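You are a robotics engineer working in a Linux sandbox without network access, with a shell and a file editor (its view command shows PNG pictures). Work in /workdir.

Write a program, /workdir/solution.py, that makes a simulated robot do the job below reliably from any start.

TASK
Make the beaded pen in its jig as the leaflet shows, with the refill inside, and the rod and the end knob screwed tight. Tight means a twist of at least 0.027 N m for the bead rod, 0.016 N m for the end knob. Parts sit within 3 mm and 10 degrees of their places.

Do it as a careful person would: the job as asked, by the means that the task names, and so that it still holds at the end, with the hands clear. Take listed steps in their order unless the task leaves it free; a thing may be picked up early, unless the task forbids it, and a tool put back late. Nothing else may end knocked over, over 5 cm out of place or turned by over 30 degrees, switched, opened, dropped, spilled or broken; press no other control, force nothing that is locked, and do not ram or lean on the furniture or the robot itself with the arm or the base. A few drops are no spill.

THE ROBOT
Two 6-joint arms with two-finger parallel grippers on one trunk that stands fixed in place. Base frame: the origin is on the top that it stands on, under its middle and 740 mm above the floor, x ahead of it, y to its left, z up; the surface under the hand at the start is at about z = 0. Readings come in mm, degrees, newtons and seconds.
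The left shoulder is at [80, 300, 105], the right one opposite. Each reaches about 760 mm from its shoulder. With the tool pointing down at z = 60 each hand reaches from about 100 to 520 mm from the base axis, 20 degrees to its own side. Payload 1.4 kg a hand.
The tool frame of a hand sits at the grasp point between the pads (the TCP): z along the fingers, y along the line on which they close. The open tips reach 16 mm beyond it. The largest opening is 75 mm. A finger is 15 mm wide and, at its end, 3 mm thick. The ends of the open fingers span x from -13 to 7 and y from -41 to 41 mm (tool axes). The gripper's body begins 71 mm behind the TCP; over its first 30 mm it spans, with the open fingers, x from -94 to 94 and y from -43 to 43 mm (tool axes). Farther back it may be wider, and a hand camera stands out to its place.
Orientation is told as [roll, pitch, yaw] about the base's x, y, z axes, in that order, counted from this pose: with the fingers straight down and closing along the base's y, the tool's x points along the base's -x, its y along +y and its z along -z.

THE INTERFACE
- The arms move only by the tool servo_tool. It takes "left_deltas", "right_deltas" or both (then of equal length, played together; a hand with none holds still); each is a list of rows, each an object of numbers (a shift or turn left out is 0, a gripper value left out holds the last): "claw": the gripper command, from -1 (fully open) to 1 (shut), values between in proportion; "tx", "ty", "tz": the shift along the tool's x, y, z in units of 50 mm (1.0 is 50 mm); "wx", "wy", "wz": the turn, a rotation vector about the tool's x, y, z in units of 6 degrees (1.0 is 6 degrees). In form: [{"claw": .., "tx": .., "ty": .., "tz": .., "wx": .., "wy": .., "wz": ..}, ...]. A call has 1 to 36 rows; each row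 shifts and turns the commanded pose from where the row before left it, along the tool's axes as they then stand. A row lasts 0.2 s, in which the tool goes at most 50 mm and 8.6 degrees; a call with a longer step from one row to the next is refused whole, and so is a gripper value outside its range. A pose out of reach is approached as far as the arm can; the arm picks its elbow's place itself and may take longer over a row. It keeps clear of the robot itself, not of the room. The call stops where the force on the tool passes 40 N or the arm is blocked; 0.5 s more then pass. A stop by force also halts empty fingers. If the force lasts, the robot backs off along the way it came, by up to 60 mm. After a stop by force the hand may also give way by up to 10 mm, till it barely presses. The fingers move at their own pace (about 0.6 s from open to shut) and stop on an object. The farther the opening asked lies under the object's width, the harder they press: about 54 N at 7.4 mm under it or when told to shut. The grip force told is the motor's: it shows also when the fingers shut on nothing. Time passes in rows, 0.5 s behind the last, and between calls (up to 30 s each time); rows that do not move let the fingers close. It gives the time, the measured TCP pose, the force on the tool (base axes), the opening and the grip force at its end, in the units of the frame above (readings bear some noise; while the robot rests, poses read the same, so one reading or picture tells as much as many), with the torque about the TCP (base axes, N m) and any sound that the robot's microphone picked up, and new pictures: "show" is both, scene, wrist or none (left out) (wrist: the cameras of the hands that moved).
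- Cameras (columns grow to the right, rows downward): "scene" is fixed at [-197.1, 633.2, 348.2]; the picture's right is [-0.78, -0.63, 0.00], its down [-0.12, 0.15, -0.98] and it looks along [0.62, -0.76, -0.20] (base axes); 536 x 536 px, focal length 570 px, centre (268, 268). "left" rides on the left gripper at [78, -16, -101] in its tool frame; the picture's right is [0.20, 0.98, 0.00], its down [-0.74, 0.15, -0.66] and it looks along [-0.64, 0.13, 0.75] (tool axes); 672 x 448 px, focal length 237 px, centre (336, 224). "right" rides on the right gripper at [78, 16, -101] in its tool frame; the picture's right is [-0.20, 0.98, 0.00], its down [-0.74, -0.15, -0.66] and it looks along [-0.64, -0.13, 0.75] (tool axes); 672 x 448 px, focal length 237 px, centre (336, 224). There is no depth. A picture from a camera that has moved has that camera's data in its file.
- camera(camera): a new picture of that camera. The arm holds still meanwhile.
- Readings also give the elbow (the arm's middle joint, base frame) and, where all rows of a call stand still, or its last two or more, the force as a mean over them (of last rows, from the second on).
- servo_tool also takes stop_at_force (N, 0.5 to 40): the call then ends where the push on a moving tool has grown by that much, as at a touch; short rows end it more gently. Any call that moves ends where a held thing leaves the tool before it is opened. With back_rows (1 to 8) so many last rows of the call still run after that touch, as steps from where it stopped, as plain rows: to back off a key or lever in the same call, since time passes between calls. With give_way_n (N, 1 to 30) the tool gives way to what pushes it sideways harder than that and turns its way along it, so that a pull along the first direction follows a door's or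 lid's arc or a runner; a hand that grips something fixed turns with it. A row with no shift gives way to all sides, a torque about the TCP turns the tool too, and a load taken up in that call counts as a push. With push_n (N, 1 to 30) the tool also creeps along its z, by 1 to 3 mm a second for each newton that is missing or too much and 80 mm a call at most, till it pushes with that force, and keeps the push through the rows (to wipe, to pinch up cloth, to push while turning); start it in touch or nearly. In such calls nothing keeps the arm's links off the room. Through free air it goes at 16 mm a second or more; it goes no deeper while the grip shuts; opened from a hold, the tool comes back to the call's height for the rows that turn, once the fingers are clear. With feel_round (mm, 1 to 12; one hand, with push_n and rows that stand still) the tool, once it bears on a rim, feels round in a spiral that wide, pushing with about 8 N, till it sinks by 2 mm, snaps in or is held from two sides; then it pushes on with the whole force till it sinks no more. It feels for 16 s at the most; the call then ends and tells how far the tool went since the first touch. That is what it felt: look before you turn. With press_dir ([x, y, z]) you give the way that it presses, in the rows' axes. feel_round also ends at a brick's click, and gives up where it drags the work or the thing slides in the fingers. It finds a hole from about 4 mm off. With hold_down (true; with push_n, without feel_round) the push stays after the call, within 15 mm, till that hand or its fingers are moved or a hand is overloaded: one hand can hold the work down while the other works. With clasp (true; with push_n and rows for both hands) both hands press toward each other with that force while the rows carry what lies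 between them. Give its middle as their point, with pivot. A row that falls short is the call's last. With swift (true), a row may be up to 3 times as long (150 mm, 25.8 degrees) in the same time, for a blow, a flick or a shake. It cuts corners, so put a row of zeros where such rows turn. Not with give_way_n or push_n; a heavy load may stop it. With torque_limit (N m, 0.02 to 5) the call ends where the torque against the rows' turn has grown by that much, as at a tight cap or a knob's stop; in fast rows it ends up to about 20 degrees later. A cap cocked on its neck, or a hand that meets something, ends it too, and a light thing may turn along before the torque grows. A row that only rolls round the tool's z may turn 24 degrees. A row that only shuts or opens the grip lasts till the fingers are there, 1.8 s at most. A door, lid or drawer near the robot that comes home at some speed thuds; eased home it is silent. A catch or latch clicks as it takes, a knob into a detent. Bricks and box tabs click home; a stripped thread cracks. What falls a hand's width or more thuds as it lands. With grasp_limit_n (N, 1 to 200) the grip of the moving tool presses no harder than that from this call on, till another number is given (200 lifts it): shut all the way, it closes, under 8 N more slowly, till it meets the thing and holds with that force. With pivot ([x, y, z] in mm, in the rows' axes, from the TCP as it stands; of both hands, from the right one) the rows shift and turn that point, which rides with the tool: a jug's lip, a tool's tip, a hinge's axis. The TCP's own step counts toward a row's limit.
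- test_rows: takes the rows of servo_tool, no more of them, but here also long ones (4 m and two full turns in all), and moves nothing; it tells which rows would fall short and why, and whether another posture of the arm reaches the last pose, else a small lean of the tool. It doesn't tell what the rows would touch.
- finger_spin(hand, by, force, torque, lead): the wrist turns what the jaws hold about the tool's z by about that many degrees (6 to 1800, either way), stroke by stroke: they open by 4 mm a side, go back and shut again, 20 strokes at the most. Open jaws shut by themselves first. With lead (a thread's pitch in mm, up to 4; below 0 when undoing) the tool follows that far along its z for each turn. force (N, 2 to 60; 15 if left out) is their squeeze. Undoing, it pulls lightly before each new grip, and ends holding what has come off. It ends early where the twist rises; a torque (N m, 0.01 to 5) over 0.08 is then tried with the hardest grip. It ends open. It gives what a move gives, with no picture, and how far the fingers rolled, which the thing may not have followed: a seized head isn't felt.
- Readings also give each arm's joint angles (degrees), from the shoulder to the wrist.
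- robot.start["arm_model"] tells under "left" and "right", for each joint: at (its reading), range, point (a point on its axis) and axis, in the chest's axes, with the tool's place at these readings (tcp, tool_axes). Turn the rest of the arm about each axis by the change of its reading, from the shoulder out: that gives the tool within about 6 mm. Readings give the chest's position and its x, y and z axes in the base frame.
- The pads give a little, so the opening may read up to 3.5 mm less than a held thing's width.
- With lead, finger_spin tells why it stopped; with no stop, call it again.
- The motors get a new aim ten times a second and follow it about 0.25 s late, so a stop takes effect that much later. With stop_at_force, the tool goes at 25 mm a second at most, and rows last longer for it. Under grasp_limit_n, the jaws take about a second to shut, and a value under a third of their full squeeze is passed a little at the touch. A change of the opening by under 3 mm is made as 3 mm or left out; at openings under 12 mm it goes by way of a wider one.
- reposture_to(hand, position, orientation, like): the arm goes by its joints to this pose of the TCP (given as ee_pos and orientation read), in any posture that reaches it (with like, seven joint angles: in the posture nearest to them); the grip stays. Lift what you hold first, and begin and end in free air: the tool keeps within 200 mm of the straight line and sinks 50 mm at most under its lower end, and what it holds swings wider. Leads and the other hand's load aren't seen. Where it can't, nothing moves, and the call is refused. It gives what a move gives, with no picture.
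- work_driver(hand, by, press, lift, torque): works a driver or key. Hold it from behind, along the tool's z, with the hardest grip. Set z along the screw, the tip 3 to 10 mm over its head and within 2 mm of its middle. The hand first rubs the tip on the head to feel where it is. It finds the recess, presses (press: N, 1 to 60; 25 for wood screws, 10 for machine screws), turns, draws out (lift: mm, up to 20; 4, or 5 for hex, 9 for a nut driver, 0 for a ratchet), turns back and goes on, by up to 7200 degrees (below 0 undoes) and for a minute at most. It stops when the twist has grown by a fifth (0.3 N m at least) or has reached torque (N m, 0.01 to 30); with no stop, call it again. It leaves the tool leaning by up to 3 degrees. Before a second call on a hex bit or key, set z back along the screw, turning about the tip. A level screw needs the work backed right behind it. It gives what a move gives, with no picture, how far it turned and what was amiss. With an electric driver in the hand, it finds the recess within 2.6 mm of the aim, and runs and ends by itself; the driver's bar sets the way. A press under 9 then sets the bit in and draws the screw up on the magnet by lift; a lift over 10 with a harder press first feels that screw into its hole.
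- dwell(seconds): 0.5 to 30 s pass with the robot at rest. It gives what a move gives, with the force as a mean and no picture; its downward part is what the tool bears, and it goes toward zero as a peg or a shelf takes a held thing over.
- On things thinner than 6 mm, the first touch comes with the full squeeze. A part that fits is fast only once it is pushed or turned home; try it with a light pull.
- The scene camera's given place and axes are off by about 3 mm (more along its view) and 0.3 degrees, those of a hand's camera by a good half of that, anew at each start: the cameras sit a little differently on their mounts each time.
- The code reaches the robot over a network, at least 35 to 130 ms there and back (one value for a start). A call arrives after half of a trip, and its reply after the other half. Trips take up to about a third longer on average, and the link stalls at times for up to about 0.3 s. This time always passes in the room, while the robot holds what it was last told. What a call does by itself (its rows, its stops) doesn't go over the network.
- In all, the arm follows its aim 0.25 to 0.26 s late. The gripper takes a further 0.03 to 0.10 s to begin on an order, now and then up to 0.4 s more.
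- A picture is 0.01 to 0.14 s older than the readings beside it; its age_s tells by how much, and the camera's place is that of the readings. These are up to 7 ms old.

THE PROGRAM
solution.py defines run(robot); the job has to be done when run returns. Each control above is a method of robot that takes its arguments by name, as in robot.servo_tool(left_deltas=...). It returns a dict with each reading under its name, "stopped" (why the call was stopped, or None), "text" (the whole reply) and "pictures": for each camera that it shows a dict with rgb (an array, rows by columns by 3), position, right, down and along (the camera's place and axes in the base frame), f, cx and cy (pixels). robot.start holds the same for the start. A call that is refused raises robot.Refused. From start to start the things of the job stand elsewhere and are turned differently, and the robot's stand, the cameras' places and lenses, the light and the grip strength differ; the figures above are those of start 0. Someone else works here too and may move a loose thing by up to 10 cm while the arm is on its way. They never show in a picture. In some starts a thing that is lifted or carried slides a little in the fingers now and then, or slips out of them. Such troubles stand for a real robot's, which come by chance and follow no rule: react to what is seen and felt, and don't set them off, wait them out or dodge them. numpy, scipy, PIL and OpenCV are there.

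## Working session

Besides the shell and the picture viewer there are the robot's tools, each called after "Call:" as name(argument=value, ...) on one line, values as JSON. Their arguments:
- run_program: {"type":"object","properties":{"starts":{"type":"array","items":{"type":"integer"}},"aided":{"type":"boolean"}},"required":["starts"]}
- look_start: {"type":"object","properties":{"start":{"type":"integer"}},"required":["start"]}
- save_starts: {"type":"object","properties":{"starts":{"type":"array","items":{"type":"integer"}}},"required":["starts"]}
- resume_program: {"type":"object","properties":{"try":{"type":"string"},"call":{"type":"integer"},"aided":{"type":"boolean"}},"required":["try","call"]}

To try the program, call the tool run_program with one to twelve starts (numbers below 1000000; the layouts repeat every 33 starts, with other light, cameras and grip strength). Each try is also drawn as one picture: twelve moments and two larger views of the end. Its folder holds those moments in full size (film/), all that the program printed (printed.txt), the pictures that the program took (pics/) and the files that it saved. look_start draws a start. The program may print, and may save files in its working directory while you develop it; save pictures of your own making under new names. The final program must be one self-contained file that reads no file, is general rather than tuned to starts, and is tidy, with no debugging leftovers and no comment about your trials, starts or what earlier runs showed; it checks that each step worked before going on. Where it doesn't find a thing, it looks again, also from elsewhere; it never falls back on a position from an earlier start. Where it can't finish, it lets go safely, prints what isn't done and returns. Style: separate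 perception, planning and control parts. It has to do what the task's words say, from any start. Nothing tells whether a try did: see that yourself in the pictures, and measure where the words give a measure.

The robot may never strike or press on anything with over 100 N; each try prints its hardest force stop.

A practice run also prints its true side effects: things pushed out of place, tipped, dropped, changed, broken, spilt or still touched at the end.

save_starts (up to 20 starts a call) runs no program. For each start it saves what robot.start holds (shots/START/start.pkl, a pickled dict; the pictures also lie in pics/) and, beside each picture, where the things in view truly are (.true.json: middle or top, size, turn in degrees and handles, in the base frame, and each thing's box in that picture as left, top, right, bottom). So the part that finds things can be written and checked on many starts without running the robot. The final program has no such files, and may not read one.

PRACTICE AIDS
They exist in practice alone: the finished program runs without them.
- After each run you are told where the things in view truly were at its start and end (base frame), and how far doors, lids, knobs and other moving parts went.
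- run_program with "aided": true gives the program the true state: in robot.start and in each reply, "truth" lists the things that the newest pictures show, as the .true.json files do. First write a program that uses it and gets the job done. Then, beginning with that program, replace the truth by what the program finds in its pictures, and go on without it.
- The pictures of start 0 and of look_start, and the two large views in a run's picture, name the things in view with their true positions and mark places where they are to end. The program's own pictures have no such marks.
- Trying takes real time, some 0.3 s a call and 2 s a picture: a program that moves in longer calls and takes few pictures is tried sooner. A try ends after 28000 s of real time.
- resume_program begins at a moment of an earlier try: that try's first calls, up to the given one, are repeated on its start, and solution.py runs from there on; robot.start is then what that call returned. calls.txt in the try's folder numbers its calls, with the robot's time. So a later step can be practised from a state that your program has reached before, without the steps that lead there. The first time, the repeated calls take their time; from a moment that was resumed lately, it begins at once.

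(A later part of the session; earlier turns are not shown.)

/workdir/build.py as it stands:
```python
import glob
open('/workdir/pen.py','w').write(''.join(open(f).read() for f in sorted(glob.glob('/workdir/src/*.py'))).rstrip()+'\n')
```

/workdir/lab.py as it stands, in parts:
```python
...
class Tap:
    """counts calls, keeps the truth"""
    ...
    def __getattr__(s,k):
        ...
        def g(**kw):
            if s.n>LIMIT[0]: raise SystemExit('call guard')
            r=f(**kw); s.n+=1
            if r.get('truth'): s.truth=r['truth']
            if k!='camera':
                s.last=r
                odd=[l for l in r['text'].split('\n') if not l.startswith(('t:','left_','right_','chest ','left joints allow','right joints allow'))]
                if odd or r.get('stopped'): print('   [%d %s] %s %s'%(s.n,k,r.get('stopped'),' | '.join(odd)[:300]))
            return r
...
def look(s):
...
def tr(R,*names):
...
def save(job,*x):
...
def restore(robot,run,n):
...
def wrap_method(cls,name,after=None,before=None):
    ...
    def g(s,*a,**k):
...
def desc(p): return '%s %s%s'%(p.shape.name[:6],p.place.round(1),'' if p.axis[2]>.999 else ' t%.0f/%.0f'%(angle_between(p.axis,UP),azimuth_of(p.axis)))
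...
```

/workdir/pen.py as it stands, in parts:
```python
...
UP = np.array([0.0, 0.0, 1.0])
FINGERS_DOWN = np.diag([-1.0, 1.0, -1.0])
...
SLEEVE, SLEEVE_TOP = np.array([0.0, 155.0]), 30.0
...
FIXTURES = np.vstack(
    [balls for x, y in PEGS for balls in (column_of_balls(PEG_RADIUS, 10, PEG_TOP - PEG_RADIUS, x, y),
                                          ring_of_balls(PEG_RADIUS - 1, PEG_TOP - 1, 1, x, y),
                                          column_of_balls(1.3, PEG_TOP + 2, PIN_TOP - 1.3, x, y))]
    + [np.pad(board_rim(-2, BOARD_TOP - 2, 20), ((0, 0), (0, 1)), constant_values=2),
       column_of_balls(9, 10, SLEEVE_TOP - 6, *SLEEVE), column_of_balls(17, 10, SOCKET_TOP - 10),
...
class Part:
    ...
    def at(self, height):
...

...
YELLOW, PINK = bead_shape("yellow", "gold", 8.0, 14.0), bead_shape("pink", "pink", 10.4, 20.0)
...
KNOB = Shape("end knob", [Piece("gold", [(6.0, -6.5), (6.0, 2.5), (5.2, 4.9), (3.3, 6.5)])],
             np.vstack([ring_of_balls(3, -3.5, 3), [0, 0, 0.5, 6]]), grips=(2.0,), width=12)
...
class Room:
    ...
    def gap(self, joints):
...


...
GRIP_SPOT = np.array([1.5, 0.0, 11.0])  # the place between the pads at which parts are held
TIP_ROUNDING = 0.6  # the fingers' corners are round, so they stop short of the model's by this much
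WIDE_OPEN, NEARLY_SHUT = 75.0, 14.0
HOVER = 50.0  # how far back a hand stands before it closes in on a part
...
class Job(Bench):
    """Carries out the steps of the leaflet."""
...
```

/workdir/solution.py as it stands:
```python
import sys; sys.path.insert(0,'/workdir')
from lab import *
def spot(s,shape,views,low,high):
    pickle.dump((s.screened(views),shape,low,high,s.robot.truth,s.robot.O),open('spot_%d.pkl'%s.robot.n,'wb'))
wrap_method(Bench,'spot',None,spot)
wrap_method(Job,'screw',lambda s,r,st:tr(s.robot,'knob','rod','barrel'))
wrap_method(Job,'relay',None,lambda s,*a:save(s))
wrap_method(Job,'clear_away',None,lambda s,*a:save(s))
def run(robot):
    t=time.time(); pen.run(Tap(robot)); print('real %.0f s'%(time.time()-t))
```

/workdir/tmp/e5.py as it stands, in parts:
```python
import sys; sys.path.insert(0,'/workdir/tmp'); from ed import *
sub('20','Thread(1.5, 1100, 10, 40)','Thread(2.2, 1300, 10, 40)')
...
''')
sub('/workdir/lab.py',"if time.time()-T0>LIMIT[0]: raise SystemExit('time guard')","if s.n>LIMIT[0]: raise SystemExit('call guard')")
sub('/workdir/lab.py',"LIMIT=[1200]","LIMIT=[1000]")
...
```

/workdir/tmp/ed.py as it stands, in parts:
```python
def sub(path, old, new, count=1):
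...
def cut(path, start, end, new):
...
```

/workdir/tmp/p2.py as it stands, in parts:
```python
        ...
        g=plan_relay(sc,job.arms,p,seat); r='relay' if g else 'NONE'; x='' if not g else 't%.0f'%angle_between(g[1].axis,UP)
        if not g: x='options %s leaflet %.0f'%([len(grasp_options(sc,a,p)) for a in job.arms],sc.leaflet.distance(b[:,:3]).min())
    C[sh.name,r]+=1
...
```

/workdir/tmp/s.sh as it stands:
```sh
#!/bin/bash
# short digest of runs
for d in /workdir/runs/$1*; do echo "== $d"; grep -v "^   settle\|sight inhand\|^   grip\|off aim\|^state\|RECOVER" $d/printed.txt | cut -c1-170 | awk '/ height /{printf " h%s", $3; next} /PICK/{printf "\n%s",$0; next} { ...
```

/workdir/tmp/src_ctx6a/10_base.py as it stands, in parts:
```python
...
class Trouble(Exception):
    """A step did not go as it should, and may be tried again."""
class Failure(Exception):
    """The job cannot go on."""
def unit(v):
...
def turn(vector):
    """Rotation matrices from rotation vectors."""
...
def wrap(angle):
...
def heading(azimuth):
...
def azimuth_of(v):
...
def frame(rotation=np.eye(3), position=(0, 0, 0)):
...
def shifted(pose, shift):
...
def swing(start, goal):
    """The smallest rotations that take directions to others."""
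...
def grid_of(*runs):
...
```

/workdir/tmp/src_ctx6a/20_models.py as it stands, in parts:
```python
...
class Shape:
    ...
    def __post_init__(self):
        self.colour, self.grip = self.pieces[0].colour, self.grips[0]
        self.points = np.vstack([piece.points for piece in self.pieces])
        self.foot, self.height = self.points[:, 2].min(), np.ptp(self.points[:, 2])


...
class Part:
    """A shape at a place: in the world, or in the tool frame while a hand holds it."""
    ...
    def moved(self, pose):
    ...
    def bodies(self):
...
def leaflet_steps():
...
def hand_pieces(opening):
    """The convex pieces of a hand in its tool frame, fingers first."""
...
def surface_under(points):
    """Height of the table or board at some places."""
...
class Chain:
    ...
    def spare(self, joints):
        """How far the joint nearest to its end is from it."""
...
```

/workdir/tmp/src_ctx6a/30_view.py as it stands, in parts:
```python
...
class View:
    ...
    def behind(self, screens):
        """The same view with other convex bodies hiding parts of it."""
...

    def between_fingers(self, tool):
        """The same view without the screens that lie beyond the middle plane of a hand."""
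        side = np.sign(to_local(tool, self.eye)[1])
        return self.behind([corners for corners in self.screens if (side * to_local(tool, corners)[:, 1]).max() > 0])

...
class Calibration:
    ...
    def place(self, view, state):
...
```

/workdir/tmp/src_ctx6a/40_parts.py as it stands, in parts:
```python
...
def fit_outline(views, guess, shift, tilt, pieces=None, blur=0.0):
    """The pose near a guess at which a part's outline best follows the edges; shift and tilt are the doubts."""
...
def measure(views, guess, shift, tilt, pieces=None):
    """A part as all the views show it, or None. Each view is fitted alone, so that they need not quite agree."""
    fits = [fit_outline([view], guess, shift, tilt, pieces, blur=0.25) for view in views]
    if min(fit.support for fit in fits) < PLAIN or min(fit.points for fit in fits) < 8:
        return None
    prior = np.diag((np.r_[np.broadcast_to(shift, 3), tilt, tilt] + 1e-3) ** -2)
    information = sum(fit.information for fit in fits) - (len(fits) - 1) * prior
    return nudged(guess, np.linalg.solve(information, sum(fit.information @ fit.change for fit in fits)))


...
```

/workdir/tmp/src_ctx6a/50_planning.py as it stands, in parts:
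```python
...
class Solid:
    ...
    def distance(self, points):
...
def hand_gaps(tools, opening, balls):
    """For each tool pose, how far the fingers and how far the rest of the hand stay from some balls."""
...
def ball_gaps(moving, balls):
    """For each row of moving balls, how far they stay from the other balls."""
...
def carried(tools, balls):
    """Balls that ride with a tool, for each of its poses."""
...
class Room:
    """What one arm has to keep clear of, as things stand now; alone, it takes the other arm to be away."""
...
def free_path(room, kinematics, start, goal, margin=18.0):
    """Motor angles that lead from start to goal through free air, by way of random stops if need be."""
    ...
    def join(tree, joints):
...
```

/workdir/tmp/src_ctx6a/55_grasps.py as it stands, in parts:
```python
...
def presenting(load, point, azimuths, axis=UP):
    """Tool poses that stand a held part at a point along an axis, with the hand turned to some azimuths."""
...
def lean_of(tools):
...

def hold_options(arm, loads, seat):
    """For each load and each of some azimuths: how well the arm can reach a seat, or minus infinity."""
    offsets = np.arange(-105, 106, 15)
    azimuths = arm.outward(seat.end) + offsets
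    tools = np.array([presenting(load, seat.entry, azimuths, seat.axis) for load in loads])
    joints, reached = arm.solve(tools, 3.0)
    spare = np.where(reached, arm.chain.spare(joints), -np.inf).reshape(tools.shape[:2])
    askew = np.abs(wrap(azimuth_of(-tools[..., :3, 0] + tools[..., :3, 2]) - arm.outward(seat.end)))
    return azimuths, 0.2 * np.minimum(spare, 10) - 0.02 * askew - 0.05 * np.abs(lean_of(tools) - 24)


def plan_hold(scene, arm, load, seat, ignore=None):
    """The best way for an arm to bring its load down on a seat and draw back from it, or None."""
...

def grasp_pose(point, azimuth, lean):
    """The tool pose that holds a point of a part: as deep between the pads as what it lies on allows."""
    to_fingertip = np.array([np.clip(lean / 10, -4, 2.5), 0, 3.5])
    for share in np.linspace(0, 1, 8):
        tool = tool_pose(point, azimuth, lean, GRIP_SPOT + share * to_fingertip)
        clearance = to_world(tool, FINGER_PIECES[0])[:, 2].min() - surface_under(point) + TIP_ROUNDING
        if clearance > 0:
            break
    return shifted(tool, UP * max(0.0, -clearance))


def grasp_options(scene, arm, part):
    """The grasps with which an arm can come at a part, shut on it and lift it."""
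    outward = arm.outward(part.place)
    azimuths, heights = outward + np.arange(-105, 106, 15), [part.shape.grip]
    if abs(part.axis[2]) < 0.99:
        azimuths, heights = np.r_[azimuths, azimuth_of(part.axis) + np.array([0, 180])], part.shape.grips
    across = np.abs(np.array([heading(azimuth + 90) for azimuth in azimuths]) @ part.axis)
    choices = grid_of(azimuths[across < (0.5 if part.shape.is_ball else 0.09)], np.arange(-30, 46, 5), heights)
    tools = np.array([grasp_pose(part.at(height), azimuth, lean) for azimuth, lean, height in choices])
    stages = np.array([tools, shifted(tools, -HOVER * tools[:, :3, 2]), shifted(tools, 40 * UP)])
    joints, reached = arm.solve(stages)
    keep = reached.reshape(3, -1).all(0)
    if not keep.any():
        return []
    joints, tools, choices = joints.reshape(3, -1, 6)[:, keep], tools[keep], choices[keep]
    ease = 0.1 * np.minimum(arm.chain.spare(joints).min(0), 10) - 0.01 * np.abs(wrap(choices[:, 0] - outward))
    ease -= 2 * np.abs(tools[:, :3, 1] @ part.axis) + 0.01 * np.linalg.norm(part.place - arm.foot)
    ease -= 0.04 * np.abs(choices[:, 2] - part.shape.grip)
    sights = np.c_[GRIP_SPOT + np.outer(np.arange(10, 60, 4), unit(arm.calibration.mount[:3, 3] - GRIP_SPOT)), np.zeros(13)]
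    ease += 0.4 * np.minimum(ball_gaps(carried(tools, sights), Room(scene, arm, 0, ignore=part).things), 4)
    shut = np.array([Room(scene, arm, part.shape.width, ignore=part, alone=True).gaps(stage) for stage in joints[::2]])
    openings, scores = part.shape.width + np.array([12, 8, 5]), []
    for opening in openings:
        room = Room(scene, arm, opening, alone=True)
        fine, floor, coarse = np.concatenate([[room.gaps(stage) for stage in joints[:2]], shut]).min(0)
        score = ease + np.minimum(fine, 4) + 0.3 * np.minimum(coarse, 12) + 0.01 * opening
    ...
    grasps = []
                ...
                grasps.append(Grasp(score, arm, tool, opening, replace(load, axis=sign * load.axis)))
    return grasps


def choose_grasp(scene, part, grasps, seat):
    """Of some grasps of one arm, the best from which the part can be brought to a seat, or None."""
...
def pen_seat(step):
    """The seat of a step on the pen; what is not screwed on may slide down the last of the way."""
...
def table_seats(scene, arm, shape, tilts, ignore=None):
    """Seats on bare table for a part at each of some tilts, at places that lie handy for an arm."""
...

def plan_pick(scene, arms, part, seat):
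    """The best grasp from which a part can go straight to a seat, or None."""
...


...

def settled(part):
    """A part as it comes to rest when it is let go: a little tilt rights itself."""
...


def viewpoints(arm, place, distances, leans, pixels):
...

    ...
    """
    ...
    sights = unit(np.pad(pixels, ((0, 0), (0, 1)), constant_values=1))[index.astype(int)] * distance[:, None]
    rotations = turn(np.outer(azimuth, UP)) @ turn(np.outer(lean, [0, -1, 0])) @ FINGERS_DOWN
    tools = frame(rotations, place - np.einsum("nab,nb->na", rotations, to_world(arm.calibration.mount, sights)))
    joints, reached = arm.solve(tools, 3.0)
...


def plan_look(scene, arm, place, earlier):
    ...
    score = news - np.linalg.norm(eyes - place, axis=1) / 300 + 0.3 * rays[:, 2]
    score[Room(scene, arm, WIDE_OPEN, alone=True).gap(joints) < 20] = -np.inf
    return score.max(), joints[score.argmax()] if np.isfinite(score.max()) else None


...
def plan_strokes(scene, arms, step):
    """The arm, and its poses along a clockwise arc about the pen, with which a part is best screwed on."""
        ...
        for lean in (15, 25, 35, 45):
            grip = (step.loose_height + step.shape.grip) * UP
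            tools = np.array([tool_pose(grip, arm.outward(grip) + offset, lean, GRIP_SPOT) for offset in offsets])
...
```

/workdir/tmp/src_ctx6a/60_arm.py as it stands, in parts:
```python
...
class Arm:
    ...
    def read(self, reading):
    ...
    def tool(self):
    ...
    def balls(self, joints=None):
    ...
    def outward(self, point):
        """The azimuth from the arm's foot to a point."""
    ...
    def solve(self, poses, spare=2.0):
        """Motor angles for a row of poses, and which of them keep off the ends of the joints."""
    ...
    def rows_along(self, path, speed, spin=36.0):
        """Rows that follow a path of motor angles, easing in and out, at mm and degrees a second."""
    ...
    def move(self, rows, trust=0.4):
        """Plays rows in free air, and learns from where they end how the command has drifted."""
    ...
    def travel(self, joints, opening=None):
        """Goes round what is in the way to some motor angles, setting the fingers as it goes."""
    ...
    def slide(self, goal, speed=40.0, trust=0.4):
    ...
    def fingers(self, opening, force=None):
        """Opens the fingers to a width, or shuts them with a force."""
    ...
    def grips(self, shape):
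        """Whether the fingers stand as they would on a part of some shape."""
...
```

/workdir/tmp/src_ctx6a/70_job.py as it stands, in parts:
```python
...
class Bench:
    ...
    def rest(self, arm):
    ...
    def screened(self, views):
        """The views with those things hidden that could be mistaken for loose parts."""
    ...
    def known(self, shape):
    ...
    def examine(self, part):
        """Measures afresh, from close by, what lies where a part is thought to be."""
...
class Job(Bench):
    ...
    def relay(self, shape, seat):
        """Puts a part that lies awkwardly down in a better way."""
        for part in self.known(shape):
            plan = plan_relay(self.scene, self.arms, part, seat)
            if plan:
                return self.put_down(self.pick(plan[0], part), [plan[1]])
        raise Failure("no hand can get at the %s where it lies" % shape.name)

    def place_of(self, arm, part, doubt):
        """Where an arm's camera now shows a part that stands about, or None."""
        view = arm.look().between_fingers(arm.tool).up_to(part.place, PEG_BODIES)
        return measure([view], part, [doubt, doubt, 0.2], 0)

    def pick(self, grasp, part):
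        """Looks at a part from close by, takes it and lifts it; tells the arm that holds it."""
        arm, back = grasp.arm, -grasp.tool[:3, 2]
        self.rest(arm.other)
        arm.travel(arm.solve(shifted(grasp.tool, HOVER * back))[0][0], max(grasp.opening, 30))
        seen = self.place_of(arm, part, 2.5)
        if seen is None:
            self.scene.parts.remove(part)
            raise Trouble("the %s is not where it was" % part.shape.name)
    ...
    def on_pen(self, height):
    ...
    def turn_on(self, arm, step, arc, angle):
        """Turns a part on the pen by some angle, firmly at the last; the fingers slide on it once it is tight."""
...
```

```bash
cd /workdir && cat > tmp/e6.py <<'E'
import sys; sys.path.insert(0,'/workdir/tmp'); from ed import *
sub('30','''    def between_fingers(self, tool):''','''    def short_of(self, points):
        """The same view without the screens that lie wholly beyond some points."""
        sight = unit(points.mean(0) - self.eye)
        return self.behind([corners for corners in self.screens if (corners @ sight).min() < (points @ sight).max()])

    def between_fingers(self, tool):''')
sub('40','''    fits = [fit_outline([view], guess, shift, tilt, pieces, blur=0.25) for view in views]
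''','''    body = np.vstack(guess.bodies())
    fits = [fit_outline([view.short_of(body)], guess, shift, tilt, pieces, blur=0.25) for view in views]
''')
sub('55','grip = (step.loose_height + step.shape.grip) * UP','grip = (step.height + step.shape.grip - 1) * UP')
cut('55','def grasp_pose(','    stages = np.array([tools, shifted(tools, -HOVER','''def hand_turns(azimuths, leans, rolls=0.0):
    """Tool rotations with the fingers leaning towards azimuths, and rolled to the side."""
    turns = [turn(np.outer(angles, axis)) for angles, axis in ((azimuths, UP), (rolls, [1, 0, 0]), (leans, [0, -1, 0]))]
    return turns[0] @ turns[1] @ turns[2] @ FINGERS_DOWN


def odd_turns(outward, count):
    """Tool rotations at random, over all that an arm may manage at the table."""
    random = np.random.default_rng(0)
    return hand_turns(outward + random.uniform(-120, 120, count), random.uniform(-40, 70, count), random.normal(0, 18, count))


def tip_clearance(tools, opening):
    """How far the fingertips stay above the table and the boards."""
    corners = np.vstack(hand_pieces(opening)[:2]) @ np.swapaxes(tools[..., :3, :3], -1, -2) + tools[..., None, :3, 3]
    return (corners[..., 2] - surface_under(corners)).min(-1) + TIP_ROUNDING


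def grasp_poses(part, rotations, heights, edges):
    """Tool poses that hold a part at heights along it: as deep between the pads as what it lies on allows.

    The edges tell how far the hold moves across the pads as it moves out to the fingertips.
    """
    spots = GRIP_SPOT + np.linspace(0, 1, 8)[:, None, None] * (np.outer(edges, [1, 0, 0]) + [0, 0, 3.5])
    tools = frame(rotations, part.at(heights[:, None]) - np.einsum("nab,snb->sna", rotations, spots))
    clearance = np.min([tip_clearance(tools, part.shape.width + gap) for gap in (0, 5)], 0)
    depth = np.where(clearance[-1] > 0, (clearance > 0).argmax(0), -1), np.arange(len(rotations))
    return shifted(tools[depth], np.outer(np.clip(-clearance[depth], 0, 1.5), UP))


def plain_grasps(arm, part):
    """Tool poses, and heights on the part, for grasps with the fingers side by side."""
    azimuths, heights = arm.outward(part.place) + np.arange(-105, 106, 15), [part.shape.grip]
    if abs(part.axis[2]) < 0.99:
        azimuths, heights = np.r_[azimuths, azimuth_of(part.axis) + np.array([0, 180])], part.shape.grips
    across = np.abs(np.array([heading(azimuth + 90) for azimuth in azimuths]) @ part.axis) <= part.shape.askew + 0.09
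    azimuths, leans, heights = grid_of(azimuths[across], np.arange(-30, 46, 5), heights).T
    return grasp_poses(part, hand_turns(azimuths, leans), heights, np.clip(leans / 10, -4, 2.5)), heights


def odd_grasps(arm, part, count=1500):
    """Tool poses, and heights on the part, for grasps of any lean and roll."""
    rotations, random = odd_turns(arm.outward(part.place), count), np.random.default_rng(1)
    closing = rotations[:, :, 1]
    along = (closing @ part.axis)[:, None]
    allowed = np.clip(along, -part.shape.askew - 0.05, part.shape.askew + 0.05)
    rotations = swing(closing, unit(closing - along * part.axis) * np.sqrt(1 - allowed ** 2) + allowed * part.axis) @ rotations
    heights = random.choice(part.shape.grips, count)
    return grasp_poses(part, rotations, heights, random.uniform(-4.5, 3, count)), heights


def sight_gaps(eyes, place, things):
    """How far the lines from a place towards some cameras pass by some balls, in their first few centimetres."""
    lines = place + unit(eyes - place)[:, None] * np.arange(10, 70, 4)[:, None]
    return ball_gaps(np.pad(lines, ((0, 0), (0, 0), (0, 1))), things)


def grasp_options(scene, arm, part, kind):
    """The grasps of some kind with which an arm can come at a part, shut on it and lift it."""
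    tools, heights = kind(arm, part)
    things = Room(scene, arm, 0, ignore=part).things
    keep = tip_clearance(tools, part.shape.width + 5) > -0.1
    keep &= (hand_gaps(tools, part.shape.width + 5, things).T > [0.8, 4]).all(1)
    if not keep.any():
        return []
    tools, heights = tools[keep], heights[keep]
''')
cut('55','    joints, tools, choices = joints.reshape','    shut = np.array([Room','''    joints, tools, heights = joints.reshape(3, -1, 6)[:, keep], tools[keep], heights[keep]
    ease = 0.1 * np.minimum(arm.chain.spare(joints).min(0), 10) - 0.01 * askew(arm, tools, part.place)
    ease -= 2 * np.abs(tools[:, :3, 1] @ part.axis) + 2 * np.abs(tools[:, 2, 1])
    ease -= 0.04 * np.abs(heights - part.shape.grip) + 0.01 * np.linalg.norm(part.place - arm.foot)
    ease += 0.4 * np.minimum(sight_gaps((tools @ arm.calibration.mount)[:, :3, 3], part.at(part.shape.grip), things), 4)
''')
sub('55','''def hold_options(arm''','''def askew(arm, tools, place):
    """By how much a hand is turned from pointing straight out at a place."""
    return np.abs(wrap(azimuth_of(-tools[..., :3, 0] + tools[..., :3, 2]) - arm.outward(place)))


def hold_options(arm''')
sub('55','''    askew = np.abs(wrap(azimuth_of(-tools[..., :3, 0] + tools[..., :3, 2]) - arm.outward(seat.end)))
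    return azimuths, 0.2 * np.minimum(spare, 10) - 0.02 * askew - 0.05 * np.abs(lean_of(tools) - 24)
''','''    strain = 0.02 * askew(arm, tools, seat.end) + 0.05 * np.abs(lean_of(tools) - 24)
    return azimuths, 0.2 * np.minimum(spare, 10) - strain
''')
sub('55','''    return grasps


def choose_grasp''','''    return sorted(grasps, key=lambda grasp: -grasp.score)[:300]


def choose_grasp''')
cut('55','def plan_pick(','def settled(','''def plan_pick(scene, arms, part, seat, kinds=(plain_grasps, odd_grasps)):
    """The best grasp from which a part can go straight to a seat, or None."""
    for kind in kinds:
        grasps = [choose_grasp(scene, part, grasp_options(scene, arm, part, kind), seat) for arm in arms]
        if any(grasps):
            return max(filter(None, grasps), key=lambda grasp: grasp.score)
    return None


def plan_relay(scene, arms, part, seat):
    """A grasp and a seat on the table from which a part that lies awkwardly can go on to its seat, or None."""
    others = replace(scene, parts=[thing for thing in scene.parts if thing is not part])
    for kind in (plain_grasps, odd_grasps):
        options = [(arm, grasp_options(scene, arm, part, kind)[:60]) for arm in arms]
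        for tilt in part.shape.tilts:
            for arm, grasps in options:
                for stop in table_seats(scene, arm, part.shape, [tilt], part):
                    grasp = choose_grasp(scene, part, grasps, stop)
                    laid = settled(Part(part.shape, stop.end, stop.axis))
                    if grasp and plan_pick(others, arms, laid, seat, [plain_grasps]):
                        return grasp, stop
    return None


def free_ways(scene, part, length):
    """The directions in which a part can slide some way unhindered, and how roomy it lies there."""
    ways = np.array([heading(azimuth) for azimuth in range(0, 360, 15)])
    things = np.vstack([FIXTURES] + [thing.balls() for thing in scene.things() if thing is not part])
    gaps = [ball_gaps(carried(frame(position=share * length * ways), part.balls()), things)
            for share in np.linspace(0, 1, 7)]
    ends = part.at(part.shape.grip) + length * ways
    room = np.min([gaps[-1], scene.leaflet.distance(ends) / 2, np.linalg.norm(ends[:, :2], axis=1) / 2], 0)
    free = (np.min(gaps, 0) > np.minimum(gaps[0], 1) - 1) & (surface_under(ends) <= surface_under(part.place))
    return ways[free], room[free]


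def plan_shove(scene, arms, part, length=25.0):
    """An arm, and two poses between which its shut fingertips shove a part to a freer place, or None."""
    ways, room = free_ways(scene, part, length)
    middle, best = part.at(part.shape.grip), (-np.inf, None)
    for arm in arms if len(ways) else ():
        rotations = odd_turns(arm.outward(middle), 2500)
        way = np.arange(len(rotations)) % len(ways)
        lead, tip = part.shape.width / 2 + 13, [0.5, 0, 16]
        tools = frame(rotations, middle - rotations @ tip)
        line = np.array([shifted(tools, run * ways[way]) for run in np.linspace(-lead, length - lead + 8, 6)])
        rise = 1.5 - tip_clearance(line, 0).min(0)
        line = shifted(line, np.outer(rise, UP))
        stages = np.concatenate([shifted(line[:1], -HOVER * rotations[:, :, 2]), line,
                                 shifted(line[-1:], -HOVER * rotations[:, :, 2])])
        things = Room(scene, arm, 0, ignore=part).things
        keep = (rise < max(part.shape.width / 2 - 3, 2.5)) & (hand_gaps(line[0], 0, part.balls())[0] > 1.5)
        for stage in stages:
            keep[keep] = (hand_gaps(stage[keep], 0, things).T > [1.5, 5]).all(1)
        if not keep.any():
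            continue
        joints, reached = arm.solve(stages[:, keep])
        fine, _, coarse = np.reshape(Room(scene, arm, 0, ignore=part, alone=True).gaps(joints), (3, len(stages), -1)).min(1)
        score = 0.2 * room[way[keep]] + np.minimum(fine, 4) + 0.3 * np.minimum(coarse, 12)
        score += 3 * np.abs((rotations[:, :, 1] * ways[way]).sum(1))[keep] - 0.03 * lean_of(tools[keep])
        score[~reached.reshape(len(stages), -1).all(0) | (coarse < 5)] = -np.inf
        if score.max() > best[0]:
            best = score.max(), (arm, *line[[0, -1]][:, keep][:, score.argmax()])
    return best[1]


''')
sub('55','''    rotations = turn(np.outer(azimuth, UP)) @ turn(np.outer(lean, [0, -1, 0])) @ FINGERS_DOWN
''','''    rotations = hand_turns(azimuth, lean)
''')
sub('55','''    score[Room(scene, arm, WIDE_OPEN, alone=True).gap(joints) < 20] = -np.inf
''','''    room = Room(scene, arm, WIDE_OPEN, alone=True)
    score += 0.1 * np.minimum(sight_gaps(eyes, place, room.things[room.things[:, 2] > SLEEVE_TOP]), 5)
    score[room.gap(joints) < 20] = -np.inf
''')
sub('20','''        self.colour, self.grip = self.pieces[0].colour, self.grips[0]
''','''        self.colour, self.grip = self.pieces[0].colour, self.grips[0]
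        self.askew = 0.41 if self.is_ball else 0.0  # the sine of the angle by which a grip may be off square
''')
sub('70','''        raise Failure("no hand can get at the %s where it lies" % shape.name)
''','''        for part in self.known(shape):
            plan = plan_shove(self.scene, self.arms, part)
            if plan:
                return self.shove(part, *plan)
        raise Failure("no hand can get at the %s where it lies" % shape.name)

    def shove(self, part, arm, start, end):
        """Pushes a part with the shut fingertips, and looks where it has got to."""
        self.rest(arm.other)
        arm.travel(arm.solve(shifted(start, -HOVER * start[:3, 2]))[0][0], 0)
        arm.look()
        arm.slide(shifted(start, -8 * start[:3, 2]), 60)
        arm.look()
        arm.slide(start)
        arm.slide(end, 15, 0)
        arm.slide(shifted(end, -HOVER * end[:3, 2]))
        self.last_seen = part.place = part.place + (end - start)[:3, 3] * 0.75
        self.examine(part)
''')
E
cat tmp/ed.py; python3 tmp/e6.py && python3 build.py && sed -i 's/len(grasp_options(sc,a,p))/len(grasp_options(sc,a,p,odd_grasps))/; s/        if not g: x=.options/        if not g and plan_shove(sc,job.arms,p): r="shove"\n&/' tmp/p2.py && cat > tmp/q1.py <<'E'
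import sys; sys.path.insert(0,'/workdir')
from lab import *
job=restore(None,'033_start9',253)[0]
part=job.known(PINK)[0]; seat=pen_seat(leaflet_steps()[4])
for kind in plain_grasps,odd_grasps:
    t=time.time(); g=plan_pick(job.scene,job.arms,part,seat,[kind]); print(g and (g.score,g.arm.side,lean_of(g.tool),g.tool[2,1],g.load.place,g.opening),time.time()-t,[len(grasp_options(job.scene,a,part,kind)) for a in job.arms])
t=time.time(); s=plan_shove(job.scene,job.arms,part); print(s and (s[0].side,s[1][:3,3],s[2][:3,3],lean_of(s[1])),time.time()-t)
E
python3 tmp/q1.py
```

```text
def sub(path, old, new, count=1):
    path='/workdir/src/'+path if not path.startswith('/') else path
    import glob
    path=glob.glob(path+'*')[0]
    s=open(path).read(); assert s.count(old)>=1,(path,old); open(path,'w').write(s.replace(old,new,count))
def cut(path, start, end, new):
    import glob
    path=glob.glob('/workdir/src/'+path+'*')[0]
    s=open(path).read(); a=s.index(start); b=s.index(end,a) if end else len(s); open(path,'w').write(s[:a]+new+s[b:])
None 0.14857220649719238 [0, 0]
(np.float64(6.833417742727938), 'left', np.float64(18.370309358677854), np.float64(-0.20006460396732662), array([ 1.5,  0. , 11. ]), np.float64(32.8)) 1.2993369102478027 [34, 8]
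('left', array([33.76, 63.4 , 18.6 ]), array([57.09, 40.06, 18.6 ]), np.float64(27.673656486510993)) 3.8160433769226074
```

```bash
cd /workdir && (OMP_NUM_THREADS=1 timeout 560 python3 tmp/p2.py 1 130 "[2,3,4,5,6,7,8,9,9]" > tmp/o1.txt & OMP_NUM_THREADS=1 timeout 560 python3 tmp/p2.py 2 110 "[0,1,3,5,7,9,9]" > tmp/o2.txt; wait); cat tmp/o1.txt tmp/o2.txt | cut -c1-400
```

```text
16 end kn [-35.4  95.3   6.5] t180/-24 mid [-35.  95.   0.] relay t0 6.0s
18 spacer [-9.7 33.6 10.5] mid [-10.  34.   0.] relay t0 1.7s
3 end kn [  11.2 -205.2   14.5] mid [  11. -205.    0.] relay t0 1.7s
11 spacer [ 7.6 26.7 10.5] mid [ 8. 27.  0.] shove options [0, 0] leaflet 186 4.3s
20 end kn [-32.1 164.9  14.5] t180/44 mid [-32. 165.   0.] shove options [246, 25] leaflet 172 12.5s
4 end kn [-149.5   55.6    6.5] t180/179 mid [-150.   56.    0.] relay t0 4.4s
27 end kn [-87.2  92.4   6.5] t180/-63 mid [-87.  92.   0.] relay t0 5.3s
9 end kn [-77.1 193.8   6.5] t180/-37 mid [-77. 194.   0.] relay t0 3.8s
30 end kn [-57.6 -22.4   6.5] t180/-92 mid [-58. -22.   0.] relay t0 3.1s
11 end kn [72.3 81.2  6.5] t180/169 mid [72. 81.  0.] relay t0 4.3s
[(('end knob', 'direct'), 18), (('end knob', 'relay'), 7), (('end knob', 'shove'), 1), (('pink bead', 'direct'), 16), (('purple bead', 'direct'), 11), (('spacer bead', 'direct'), 42), (('spacer bead', 'relay'), 1), (('spacer bead', 'shove'), 1), (('teal bead', 'direct'), 15), (('yellow bead', 'direct'), 18)]
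21 spacer [31.8 19.1 10.5] mid [32. 19.  0.] shove options [0, 0] leaflet 139 5.3s
16 end kn [-52.   82.6   6.5] t180/-88 mid [-52.  83.   0.] relay t0 5.6s
18 end kn [-62.  224.3   6.5] t180/105 mid [-62. 224.   0.] relay t0 3.5s
22 spacer [45.7 20.4  2.5] mid [46. 20.  0.] NONE options [0, 0] leaflet 105 3.1s
0 end kn [ -13.7 -203.4   14. ] t90/6 mid [ -14. -203.    0.] relay t90 2.0s
2 spacer [51.9 -1.1  2.5] mid [52. -1.  0.] relay t0 2.3s
17 bead r [88.1 54.6  7. ] t90/-2 mid [137.  53.   0.] relay t90 2.6s
15 end kn [92.7 63.   6.5] t180/-100 mid [93. 63.  0.] relay t0 3.5s
2 end kn [-159.7   41.7    6.5] t180/-11 mid [-160.   42.    0.] relay t0 3.7s
10 end kn [-110.8   87.8    6.5] t180/-33 mid [-111.   88.    0.] relay t0 4.3s
5 refill [104.3  -3.2   1.5] t90/19 mid [134.   7.   0.] relay t90 2.1s
13 end kn [ 22.9 -68.8   6.5] t180/69 mid [ 23. -69.   0.] relay t0 6.0s
17 spacer [-7.  47.7  2.5] mid [-7. 48.  0.] shove options [0, 0] leaflet 196 2.8s
3 end kn [-168.9  -93.4    6.5] t180/146 mid [-169.  -93.    0.] relay t0 4.1s
7 end kn [ -38.9 -193.3   14.5] t180/-86 mid [ -39. -193.    0.] relay t0 5.0s
[(('bead rod', 'direct'), 15), (('bead rod', 'relay'), 1), (('end knob', 'direct'), 25), (('end knob', 'relay'), 9), (('refill', 'direct'), 11), (('refill', 'relay'), 1), (('spacer bead', 'NONE'), 1), (('spacer bead', 'direct'), 44), (('spacer bead', 'relay'), 1), (('spacer bead', 'shove'), 2)]
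```

```bash
cd /workdir && cat > tmp/sol_full.py <<'E'
import sys; sys.path.insert(0,'/workdir')
from lab import *
import builtins, traceback
START=int(os.getcwd().split('start')[-1].split('_')[0])
LOG=open('log.txt','w',buffering=1); say=builtins.print
def quiet(*a,**k):
    say(*a,file=LOG)
    if str(a[0]).startswith(('Stopped','Not done','The pen')): say(*a)
builtins.print=quiet
def spot(s,shape,views,low,high):
    pickle.dump((s.screened(views),shape,low,high,s.robot.truth,s.robot.O),open('spot_%d.pkl'%s.robot.n,'wb'))
wrap_method(Bench,'spot',None,spot)
if 1: wrap_method(Job,'screw',lambda s,r,st:s.robot.O is not None and tr(s.robot,'knob','rod','barrel'))
wrap_method(Job,'relay',None,lambda s,*a:save(s))
wrap_method(Job,'shove',None,lambda s,p,arm,a,b:print('[%d] SHOVE'%s.robot.n,desc(p),arm.side,(b-a)[:3,3],'lean %.0f'%lean_of(a)))
wrap_method(Job,'clear_away',None,lambda s,*a:save(s))
MODE=eval(open('/workdir/tmp/modes.txt').read()).get(START,'')
rnd=np.random.default_rng(START); DONE=set()
if 'quick' in MODE:
    _screw=Job.screw
    Job.screw=lambda s,st: None if st.shape is KNOB else s.turn_on(*(lambda a,arc:(a,st,arc,1400))(*plan_strokes(s.scene,s.arms,st)))
if 'drop' in MODE:
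    LIMIT[0]=1300
    _line_up=Job.line_up
    def line_up(s,arm,step):
        k=len(s.done)
        if k in DONE or k<2 and 'sticks' not in MODE: return _line_up(s,arm,step)
        DONE.add(k); hold=plan_hold(s.scene,arm,arm.load,pen_seat(step)); s.rest(arm.other)
        goal=arm.solve(presenting(arm.load,s.on_pen(step.top+12-step.shape.foot),hold.azimuth))[0][0]
        path=np.vstack(free_path(Room(s.scene,arm,arm.opening,arm.load),arm.chain,arm.joints,goal))
        arm.move(arm.rows_along(path[:int(len(path)*rnd.uniform(0,.9))+1],130)); print('DROP at',arm.load.moved(arm.tool).place)
        arm.fingers(step.shape.width+6); raise Trouble('FORCED')
    Job.line_up=line_up
if 'shove' in MODE:
    LIMIT[0]=1300
    _pick=Job.pick
    def pick(s,g,p):
        k=len(s.done)
        if k>=2 and k not in DONE:
            DONE.add(k); plan=plan_shove(s.scene,s.arms,p) if p.place[2]<19 else None
            if plan: s.shove(p,*plan); raise Trouble('FORCED')
        return _pick(s,g,p)
    Job.pick=pick
if 'odd' in MODE:
    def rolled(arm,part):
        t,h=odd_grasps(arm,part); keep=(np.abs(t[:,2,1])>.25) if part.shape.is_ball else lean_of(t)>42
        return t[keep],h[keep]
    pen.plan_pick.__defaults__=((rolled,plain_grasps,odd_grasps),)
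def run(robot):
    t=time.time(); pen.run(Tap(robot)); print('real %.0f s'%(time.time()-t))
E
cp tmp/sol_full.py solution.py; echo "{7:'drop quick',10:'drop quick',17:'drop quick sticks',21:'shove quick',27:'odd quick'}" > tmp/modes.txt; sed -i 's#\$d/printed.txt#$d/log.txt#' tmp/s.sh; python3 - <<'E'
import re
s=open('/workdir/lab.py').read()
s=s.replace("if odd or r.get('stopped'): print('   [%d %s] %s %s'%(s.n,k,r.get('stopped'),' | '.join(odd)[:300]))","if odd or r.get('stopped'): print('   [%d] %s'%(s.n,' | '.join(odd).replace('; the commanded pose is now the measured one','')[:200]))")
open('/workdir/lab.py','w').write(s)
E
```

```text
(no output)
```

Call:
run_program(starts=[20,9,15,7,10,17,21,27], aided=true)

```text
start 20: the program ran to its end; ended at 1104 s after 633 calls; force stops 0; side effects: none; picture: runs/034_start20/film.png
truly, at the start (base frame, mm): ink refill middle [339.0, 205.0, 39.0], turned -90.0 degrees; teal bead middle [224.0, 37.0, 7.0], turned -13.0 degrees; spacer bead middle [344.0, -130.0, 11.0], turned -82.0 degrees; spacer bead middle [377.0, -174.0, 11.0], turned -70.0 degrees; spacer bead middle [345.0, -196.0, 11.0], turned -96.0 degrees; purple bead middle [413.0, 9.0, 7.0], turned -148.0 degrees; bead rod middle [340.0, 250.0, 58.0], turned -90.0 degrees; end knob middle [266.0, 335.0, 6.0], turned -115.0 degrees; white bead middle [385.0, -205.0, 24.0], turned -90.0 degrees; orange bead middle [340.0, -160.0, 24.0], turned -90.0 degrees; leaflet middle [570.0, -80.0, 133.0], turned -88.0 degrees
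truly, at the end (base frame, mm): teal bead middle [340.0, 50.0, 97.0], turned 3.0 degrees; spacer bead middle [340.0, 50.0, 131.0], turned -164.0 degrees; pink bead middle [340.0, 50.0, 119.0], turned 60.0 degrees; spacer bead middle [340.0, 50.0, 107.0], turned -85.0 degrees; yellow bead middle [340.0, 50.0, 141.0], turned 147.0 degrees; spacer bead middle [340.0, 50.0, 151.0], turned -115.0 degrees; purple bead middle [340.0, 50.0, 160.0], turned -136.0 degrees; bead rod middle [340.0, 50.0, 124.0], turned -129.0 degrees; end knob middle [340.0, 50.0, 175.0], turned -152.0 degrees; white bead middle [385.0, -205.0, 24.0], turned -90.0 degrees; orange bead middle [340.0, -160.0, 24.0], turned -90.0 degrees; pen barrel middle [340.0, 50.0, 44.0], turned -97.0 degrees; leaflet middle [570.0, -80.0, 133.0], turned -88.0 degrees
The pen is complete.

start 9: the program ran to its end; ended at 967 s after 552 calls; force stops 0; side effects: none; picture: runs/034_start9/film.png
truly, at the start (base frame, mm): ink refill middle [339.0, 205.0, 39.0], turned -90.0 degrees; teal bead middle [203.0, -197.0, 7.0], turned -126.0 degrees; spacer bead middle [295.0, -115.0, 20.0], turned -90.0 degrees; pink bead middle [391.0, 90.0, 10.0], turned 144.0 degrees; spacer bead middle [314.0, -191.0, 11.0], turned -87.0 degrees; yellow bead middle [464.0, -161.0, 7.0], turned 97.0 degrees; spacer bead middle [294.0, -146.0, 11.0], turned -102.0 degrees; purple bead middle [310.0, -42.0, 7.0], turned 152.0 degrees; bead rod middle [340.0, 250.0, 58.0], turned -90.0 degrees; end knob middle [337.0, 283.0, 15.0], turned -28.0 degrees; white bead middle [385.0, -205.0, 24.0], turned -90.0 degrees; orange bead middle [340.0, -160.0, 24.0], turned -90.0 degrees; leaflet middle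 [557.0, 148.0, 133.0], turned -98.0 degrees; pen barrel middle [340.0, 50.0, 44.0], turned -90.0 degrees
truly, at the end (base frame, mm): teal bead middle [340.0, 50.0, 97.0], turned -152.0 degrees; spacer bead middle [340.0, 50.0, 151.0], turned -84.0 degrees; pink bead middle [339.0, 50.0, 119.0], turned 127.0 degrees; spacer bead middle [340.0, 50.0, 107.0], turned -68.0 degrees; yellow bead middle [340.0, 50.0, 141.0], turned 124.0 degrees; spacer bead middle [340.0, 50.0, 131.0], turned -135.0 degrees; purple bead middle [340.0, 50.0, 160.0], turned 151.0 degrees; bead rod middle [340.0, 50.0, 124.0], turned -127.0 degrees; end knob middle [340.0, 50.0, 175.0], turned 16.0 degrees; white bead middle [385.0, -205.0, 24.0], turned -90.0 degrees; orange bead middle [340.0, -160.0, 24.0], turned -90.0 degrees; pen barrel middle [340.0, 50.0, 44.0], turned -97.0 degrees; leaflet middle [557.0, 148.0, 133.0], turned -98.0 degrees
The pen is complete.

start 15: the program ran to its end; ended at 1128 s after 647 calls; force stops 0; side effects: none; picture: runs/034_start15/film.png
truly, at the start (base frame, mm): ink refill middle [339.0, 205.0, 39.0], turned -90.0 degrees; teal bead middle [271.0, -270.0, 7.0], turned 58.0 degrees; spacer bead middle [315.0, -126.0, 11.0], turned -94.0 degrees; pink bead middle [370.0, -150.0, 18.0], turned 122.0 degrees; spacer bead middle [331.0, -207.0, 14.0], turned -82.0 degrees; yellow bead middle [440.0, -34.0, 7.0], turned -49.0 degrees; spacer bead middle [301.0, -167.0, 14.0], turned -103.0 degrees; purple bead middle [231.0, 164.0, 7.0], turned 63.0 degrees; bead rod middle [340.0, 250.0, 58.0], turned -90.0 degrees; end knob middle [345.0, 134.0, 7.0], turned 5.0 degrees; white bead middle [385.0, -205.0, 24.0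], turned -90.0 degrees; orange bead middle [340.0, -160.0, 24.0], turned -90.0 degrees; pen barrel middle [340.0, 50.0, 44.0], turned -90.0 degrees; leaflet middle [622.0, -51.0, 133.0], turned -78.0 degrees
truly, at the end (base frame, mm): teal bead middle [340.0, 50.0, 97.0], turned 126.0 degrees; spacer bead middle [340.0, 50.0, 107.0], turned -99.0 degrees; pink bead middle [340.0, 50.0, 119.0], turned -148.0 degrees; spacer bead middle [340.0, 50.0, 151.0], turned -75.0 degrees; yellow bead middle [340.0, 50.0, 141.0], turned -44.0 degrees; spacer bead middle [340.0, 50.0, 131.0], turned -29.0 degrees; purple bead middle [340.0, 50.0, 160.0], turned 18.0 degrees; bead rod middle [340.0, 50.0, 124.0], turned -130.0 degrees; end knob middle [340.0, 50.0, 175.0], turned -18.0 degrees; white bead middle [385.0, -205.0, 24.0], turned -90.0 degrees; orange bead middle [340.0, -160.0, 24.0], turned -90.0 degrees; pen barrel middle [340.0, 50.0, 44.0], turned -97.0 degrees
The pen is complete.

start 7: the program ran to its end; ended at 134 s after 120 calls; force stops 0; side effects: none; picture: runs/034_start7/film.png
truly, at the start (base frame, mm): ink refill middle [339.0, 305.0, 39.0], turned -90.0 degrees; teal bead middle [267.0, 119.0, 7.0], turned -124.0 degrees; spacer bead middle [309.0, -12.0, 11.0], turned -88.0 degrees; pink bead middle [442.0, 164.0, 10.0], turned 41.0 degrees; spacer bead middle [307.0, -95.0, 11.0], turned -98.0 degrees; yellow bead middle [247.0, 20.0, 7.0], turned 67.0 degrees; spacer bead middle [294.0, -48.0, 11.0], turned -103.0 degrees; purple bead middle [431.0, 306.0, 7.0], turned 103.0 degrees; bead rod middle [340.0, 350.0, 58.0], turned -90.0 degrees; end knob middle [242.0, 381.0, 7.0], turned 147.0 degrees;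 pen barrel middle [340.0, 150.0, 44.0], turned -90.0 degrees; white bead middle [385.0, -105.0, 24.0], turned -90.0 degrees; orange bead middle [340.0, -60.0, 24.0], turned -90.0 degrees; leaflet middle [611.0, 28.0, 133.0], turned -81.0 degrees
truly, at the end (base frame, mm): teal bead middle [267.0, 119.0, 7.0], turned -124.0 degrees; spacer bead middle [309.0, -12.0, 11.0], turned -88.0 degrees; pink bead middle [442.0, 164.0, 10.0], turned 41.0 degrees; spacer bead middle [307.0, -95.0, 11.0], turned -98.0 degrees; yellow bead middle [247.0, 20.0, 7.0], turned 67.0 degrees; spacer bead middle [294.0, -48.0, 11.0], turned -103.0 degrees; purple bead middle [431.0, 306.0, 7.0], turned 103.0 degrees; bead rod middle [340.0, 150.0, 126.0], turned -128.0 degrees; end knob middle [242.0, 381.0, 7.0], turned 147.0 degrees; pen barrel middle [340.0, 150.0, 44.0], turned -90.0 degrees; white bead middle [385.0, -105.0, 24.0], turned -90.0 degrees; orange bead middle [340.0, -60.0, 24.0], turned -90.0 degrees
Stopped, as the bead rod does not go on.
Not done: bead rod, teal bead, spacer bead, pink bead, spacer bead, yellow bead, spacer bead, purple bead, end knob.

start 10: the program ran to its end; ended at 131 s after 114 calls; force stops 0; side effects: none; picture: runs/034_start10/film.png
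truly, at the start (base frame, mm): ink refill middle [339.0, 155.0, 39.0], turned -90.0 degrees; teal bead middle [235.0, -247.0, 7.0], turned -171.0 degrees; spacer bead middle [321.0, -180.0, 11.0], turned -90.0 degrees; pink bead middle [389.0, 121.0, 10.0], turned -110.0 degrees; spacer bead middle [299.0, -243.0, 11.0], turned -102.0 degrees; yellow bead middle [422.0, -158.0, 7.0], turned 54.0 degrees; spacer bead middle [353.0, -170.0, 11.0], turned -78.0 degrees; purple bead middle [443.0, -67.0, 7.0], turned -76.0 degrees; bead rod middle [340.0, 200.0, 58.0], turned -90.0 degrees; end knob middle [310.0, -24.0, 15.0], turned -131.0 degrees; white bead middle [385.0, -255.0, 24.0], turned -90.0 degrees; orange bead middle [340.0, -210.0, 24.0], turned -90.0 degrees; pen barrel middle [340.0, 0.0, 44.0], turned -90.0 degrees; leaflet middle [592.0, -17.0, 133.0], turned -89.0 degrees
truly, at the end (base frame, mm): teal bead middle [235.0, -247.0, 7.0], turned -171.0 degrees; spacer bead middle [321.0, -180.0, 11.0], turned -90.0 degrees; pink bead middle [389.0, 121.0, 10.0], turned -110.0 degrees; spacer bead middle [299.0, -243.0, 11.0], turned -102.0 degrees; yellow bead middle [422.0, -158.0, 7.0], turned 54.0 degrees; spacer bead middle [353.0, -170.0, 11.0], turned -78.0 degrees; purple bead middle [443.0, -67.0, 7.0], turned -76.0 degrees; bead rod middle [339.0, -1.0, 126.0], turned -117.0 degrees; end knob middle [310.0, -24.0, 15.0], turned -131.0 degrees; orange bead middle [340.0, -210.0, 24.0], turned -90.0 degrees; white bead middle [385.0, -255.0, 24.0], turned -90.0 degrees; pen barrel middle [340.0, 0.0, 44.0], turned -90.0 degrees
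Stopped, as the bead rod does not go on.
Not done: bead rod, teal bead, spacer bead, pink bead, spacer bead, yellow bead, spacer bead, purple bead, end knob.

start 17: the program ran to its end; ended at 479 s after 304 calls; force stops 0; side effects: none; picture: runs/034_start17/film.png
truly, at the start (base frame, mm): ink refill middle [339.0, 155.0, 39.0], turned -90.0 degrees; teal bead middle [233.0, -333.0, 7.0], turned 138.0 degrees; spacer bead middle [355.0, -169.0, 11.0], turned -102.0 degrees; pink bead middle [456.0, -37.0, 10.0], turned -126.0 degrees; spacer bead middle [313.0, -169.0, 11.0], turned -62.0 degrees; yellow bead middle [353.0, -32.0, 15.0], turned -169.0 degrees; spacer bead middle [324.0, -258.0, 11.0], turned -91.0 degrees; purple bead middle [307.0, 100.0, 7.0], turned -18.0 degrees; bead rod middle [340.0, 200.0, 58.0], turned -90.0 degrees; end knob middle [219.0, 116.0, 7.0], turned -133.0 degrees; white bead middle [385.0, -255.0, 24.0], turned -90.0 degrees; orange bead middle [340.0, -210.0, 24.0], turned -90.0 degrees; pen barrel middle [340.0, 0.0, 44.0], turned -90.0 degrees; leaflet middle [635.0, 54.0, 133.0], turned -101.0 degrees
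truly, at the end (base frame, mm): teal bead middle [233.0, -333.0, 7.0], turned 138.0 degrees; spacer bead middle [355.0, -169.0, 11.0], turned -102.0 degrees; pink bead middle [456.0, -37.0, 10.0], turned -126.0 degrees; spacer bead middle [313.0, -169.0, 11.0], turned -62.0 degrees; yellow bead middle [359.0, -38.0, 15.0], turned -170.0 degrees; spacer bead middle [324.0, -258.0, 11.0], turned -91.0 degrees; purple bead middle [307.0, 100.0, 7.0], turned -18.0 degrees; bead rod middle [340.0, 0.0, 126.0], turned -118.0 degrees; end knob middle [219.0, 116.0, 7.0], turned -133.0 degrees; orange bead middle [340.0, -210.0, 24.0], turned -90.0 degrees; white bead middle [385.0, -255.0, 24.0], turned -90.0 degrees; pen barrel middle [340.0, 0.0, 44.0], turned -89.0 degrees
Stopped, as the bead rod does not go on.
Not done: bead rod, teal bead, spacer bead, pink bead, spacer bead, yellow bead, spacer bead, purple bead, end knob.

start 21: the program ran to its end; ended at 157 s after 146 calls; force stops 0; side effects: none; picture: runs/034_start21/film.png
truly, at the start (base frame, mm): ink refill middle [339.0, 155.0, 39.0], turned -90.0 degrees; teal bead middle [328.0, -347.0, 7.0], turned -147.0 degrees; spacer bead middle [325.0, -170.0, 11.0], turned -96.0 degrees; pink bead middle [312.0, -113.0, 10.0], turned 45.0 degrees; spacer bead middle [375.0, -182.0, 11.0], turned -79.0 degrees; yellow bead middle [441.0, 165.0, 7.0], turned -150.0 degrees; spacer bead middle [353.0, -251.0, 11.0], turned -71.0 degrees; purple bead middle [264.0, 40.0, 7.0], turned 97.0 degrees; bead rod middle [340.0, 200.0, 58.0], turned -90.0 degrees; end knob middle [345.0, -30.0, 15.0], turned -98.0 degrees; white bead middle [385.0, -255.0, 24.0], turned -90.0 degrees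; orange bead middle [340.0, -210.0, 24.0], turned -90.0 degrees; pen barrel middle [340.0, 0.0, 44.0], turned -90.0 degrees; leaflet middle [617.0, -42.0, 133.0], turned -85.0 degrees
truly, at the end (base frame, mm): teal bead middle [328.0, -347.0, 7.0], turned -147.0 degrees; spacer bead middle [325.0, -170.0, 11.0], turned -96.0 degrees; pink bead middle [312.0, -113.0, 10.0], turned 45.0 degrees; spacer bead middle [375.0, -182.0, 11.0], turned -79.0 degrees; yellow bead middle [441.0, 165.0, 7.0], turned -150.0 degrees; spacer bead middle [353.0, -251.0, 11.0], turned -71.0 degrees; purple bead middle [264.0, 40.0, 7.0], turned 97.0 degrees; bead rod middle [340.0, 0.0, 126.0], turned -118.0 degrees; end knob middle [345.0, -30.0, 15.0], turned -98.0 degrees; orange bead middle [340.0, -210.0, 24.0], turned -90.0 degrees; white bead middle [385.0, -255.0, 24.0], turned -90.0 degrees; pen barrel middle [340.0, 0.0, 44.0], turned -90.0 degrees
Stopped, as the bead rod does not go on.
Not done: bead rod, teal bead, spacer bead, pink bead, spacer bead, yellow bead, spacer bead, purple bead, end knob.

start 27: the program ran to its end; ended at 127 s after 117 calls; force stops 0; side effects: none; picture: runs/034_start27/film.png
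truly, at the start (base frame, mm): ink refill middle [339.0, 155.0, 39.0], turned -90.0 degrees; teal bead middle [427.0, -131.0, 7.0], turned 156.0 degrees; spacer bead middle [302.0, -175.0, 11.0], turned -91.0 degrees; pink bead middle [361.0, -335.0, 10.0], turned -171.0 degrees; spacer bead middle [310.0, -258.0, 11.0], turned -92.0 degrees; yellow bead middle [316.0, -78.0, 7.0], turned -91.0 degrees; spacer bead middle [340.0, -243.0, 11.0], turned -71.0 degrees; purple bead middle [266.0, 161.0, 7.0], turned -60.0 degrees; bead rod middle [340.0, 200.0, 58.0], turned -90.0 degrees; end knob middle [319.0, 245.0, 15.0], turned 134.0 degrees; white bead middle [385.0, -255.0, 24.0], turned -90.0 degrees; orange bead middle [340.0, -210.0, 24.0], turned -90.0 degrees; leaflet middle [640.0, 77.0, 133.0], turned -102.0 degrees
truly, at the end (base frame, mm): teal bead middle [427.0, -131.0, 7.0], turned 156.0 degrees; spacer bead middle [302.0, -175.0, 11.0], turned -91.0 degrees; pink bead middle [361.0, -335.0, 10.0], turned -171.0 degrees; spacer bead middle [310.0, -258.0, 11.0], turned -92.0 degrees; yellow bead middle [316.0, -78.0, 7.0], turned -91.0 degrees; spacer bead middle [340.0, -243.0, 11.0], turned -71.0 degrees; purple bead middle [266.0, 161.0, 7.0], turned -60.0 degrees; bead rod middle [340.0, 0.0, 126.0], turned -90.0 degrees; end knob middle [319.0, 245.0, 15.0], turned 134.0 degrees; orange bead middle [340.0, -210.0, 24.0], turned -90.0 degrees; white bead middle [385.0, -255.0, 24.0], turned -90.0 degrees; pen barrel middle [340.0, 0.0, 44.0], turned -90.0 degrees
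Stopped, as the bead rod does not go on.
Not done: bead rod, teal bead, spacer bead, pink bead, spacer bead, yellow bead, spacer bead, purple bead, end knob.
```

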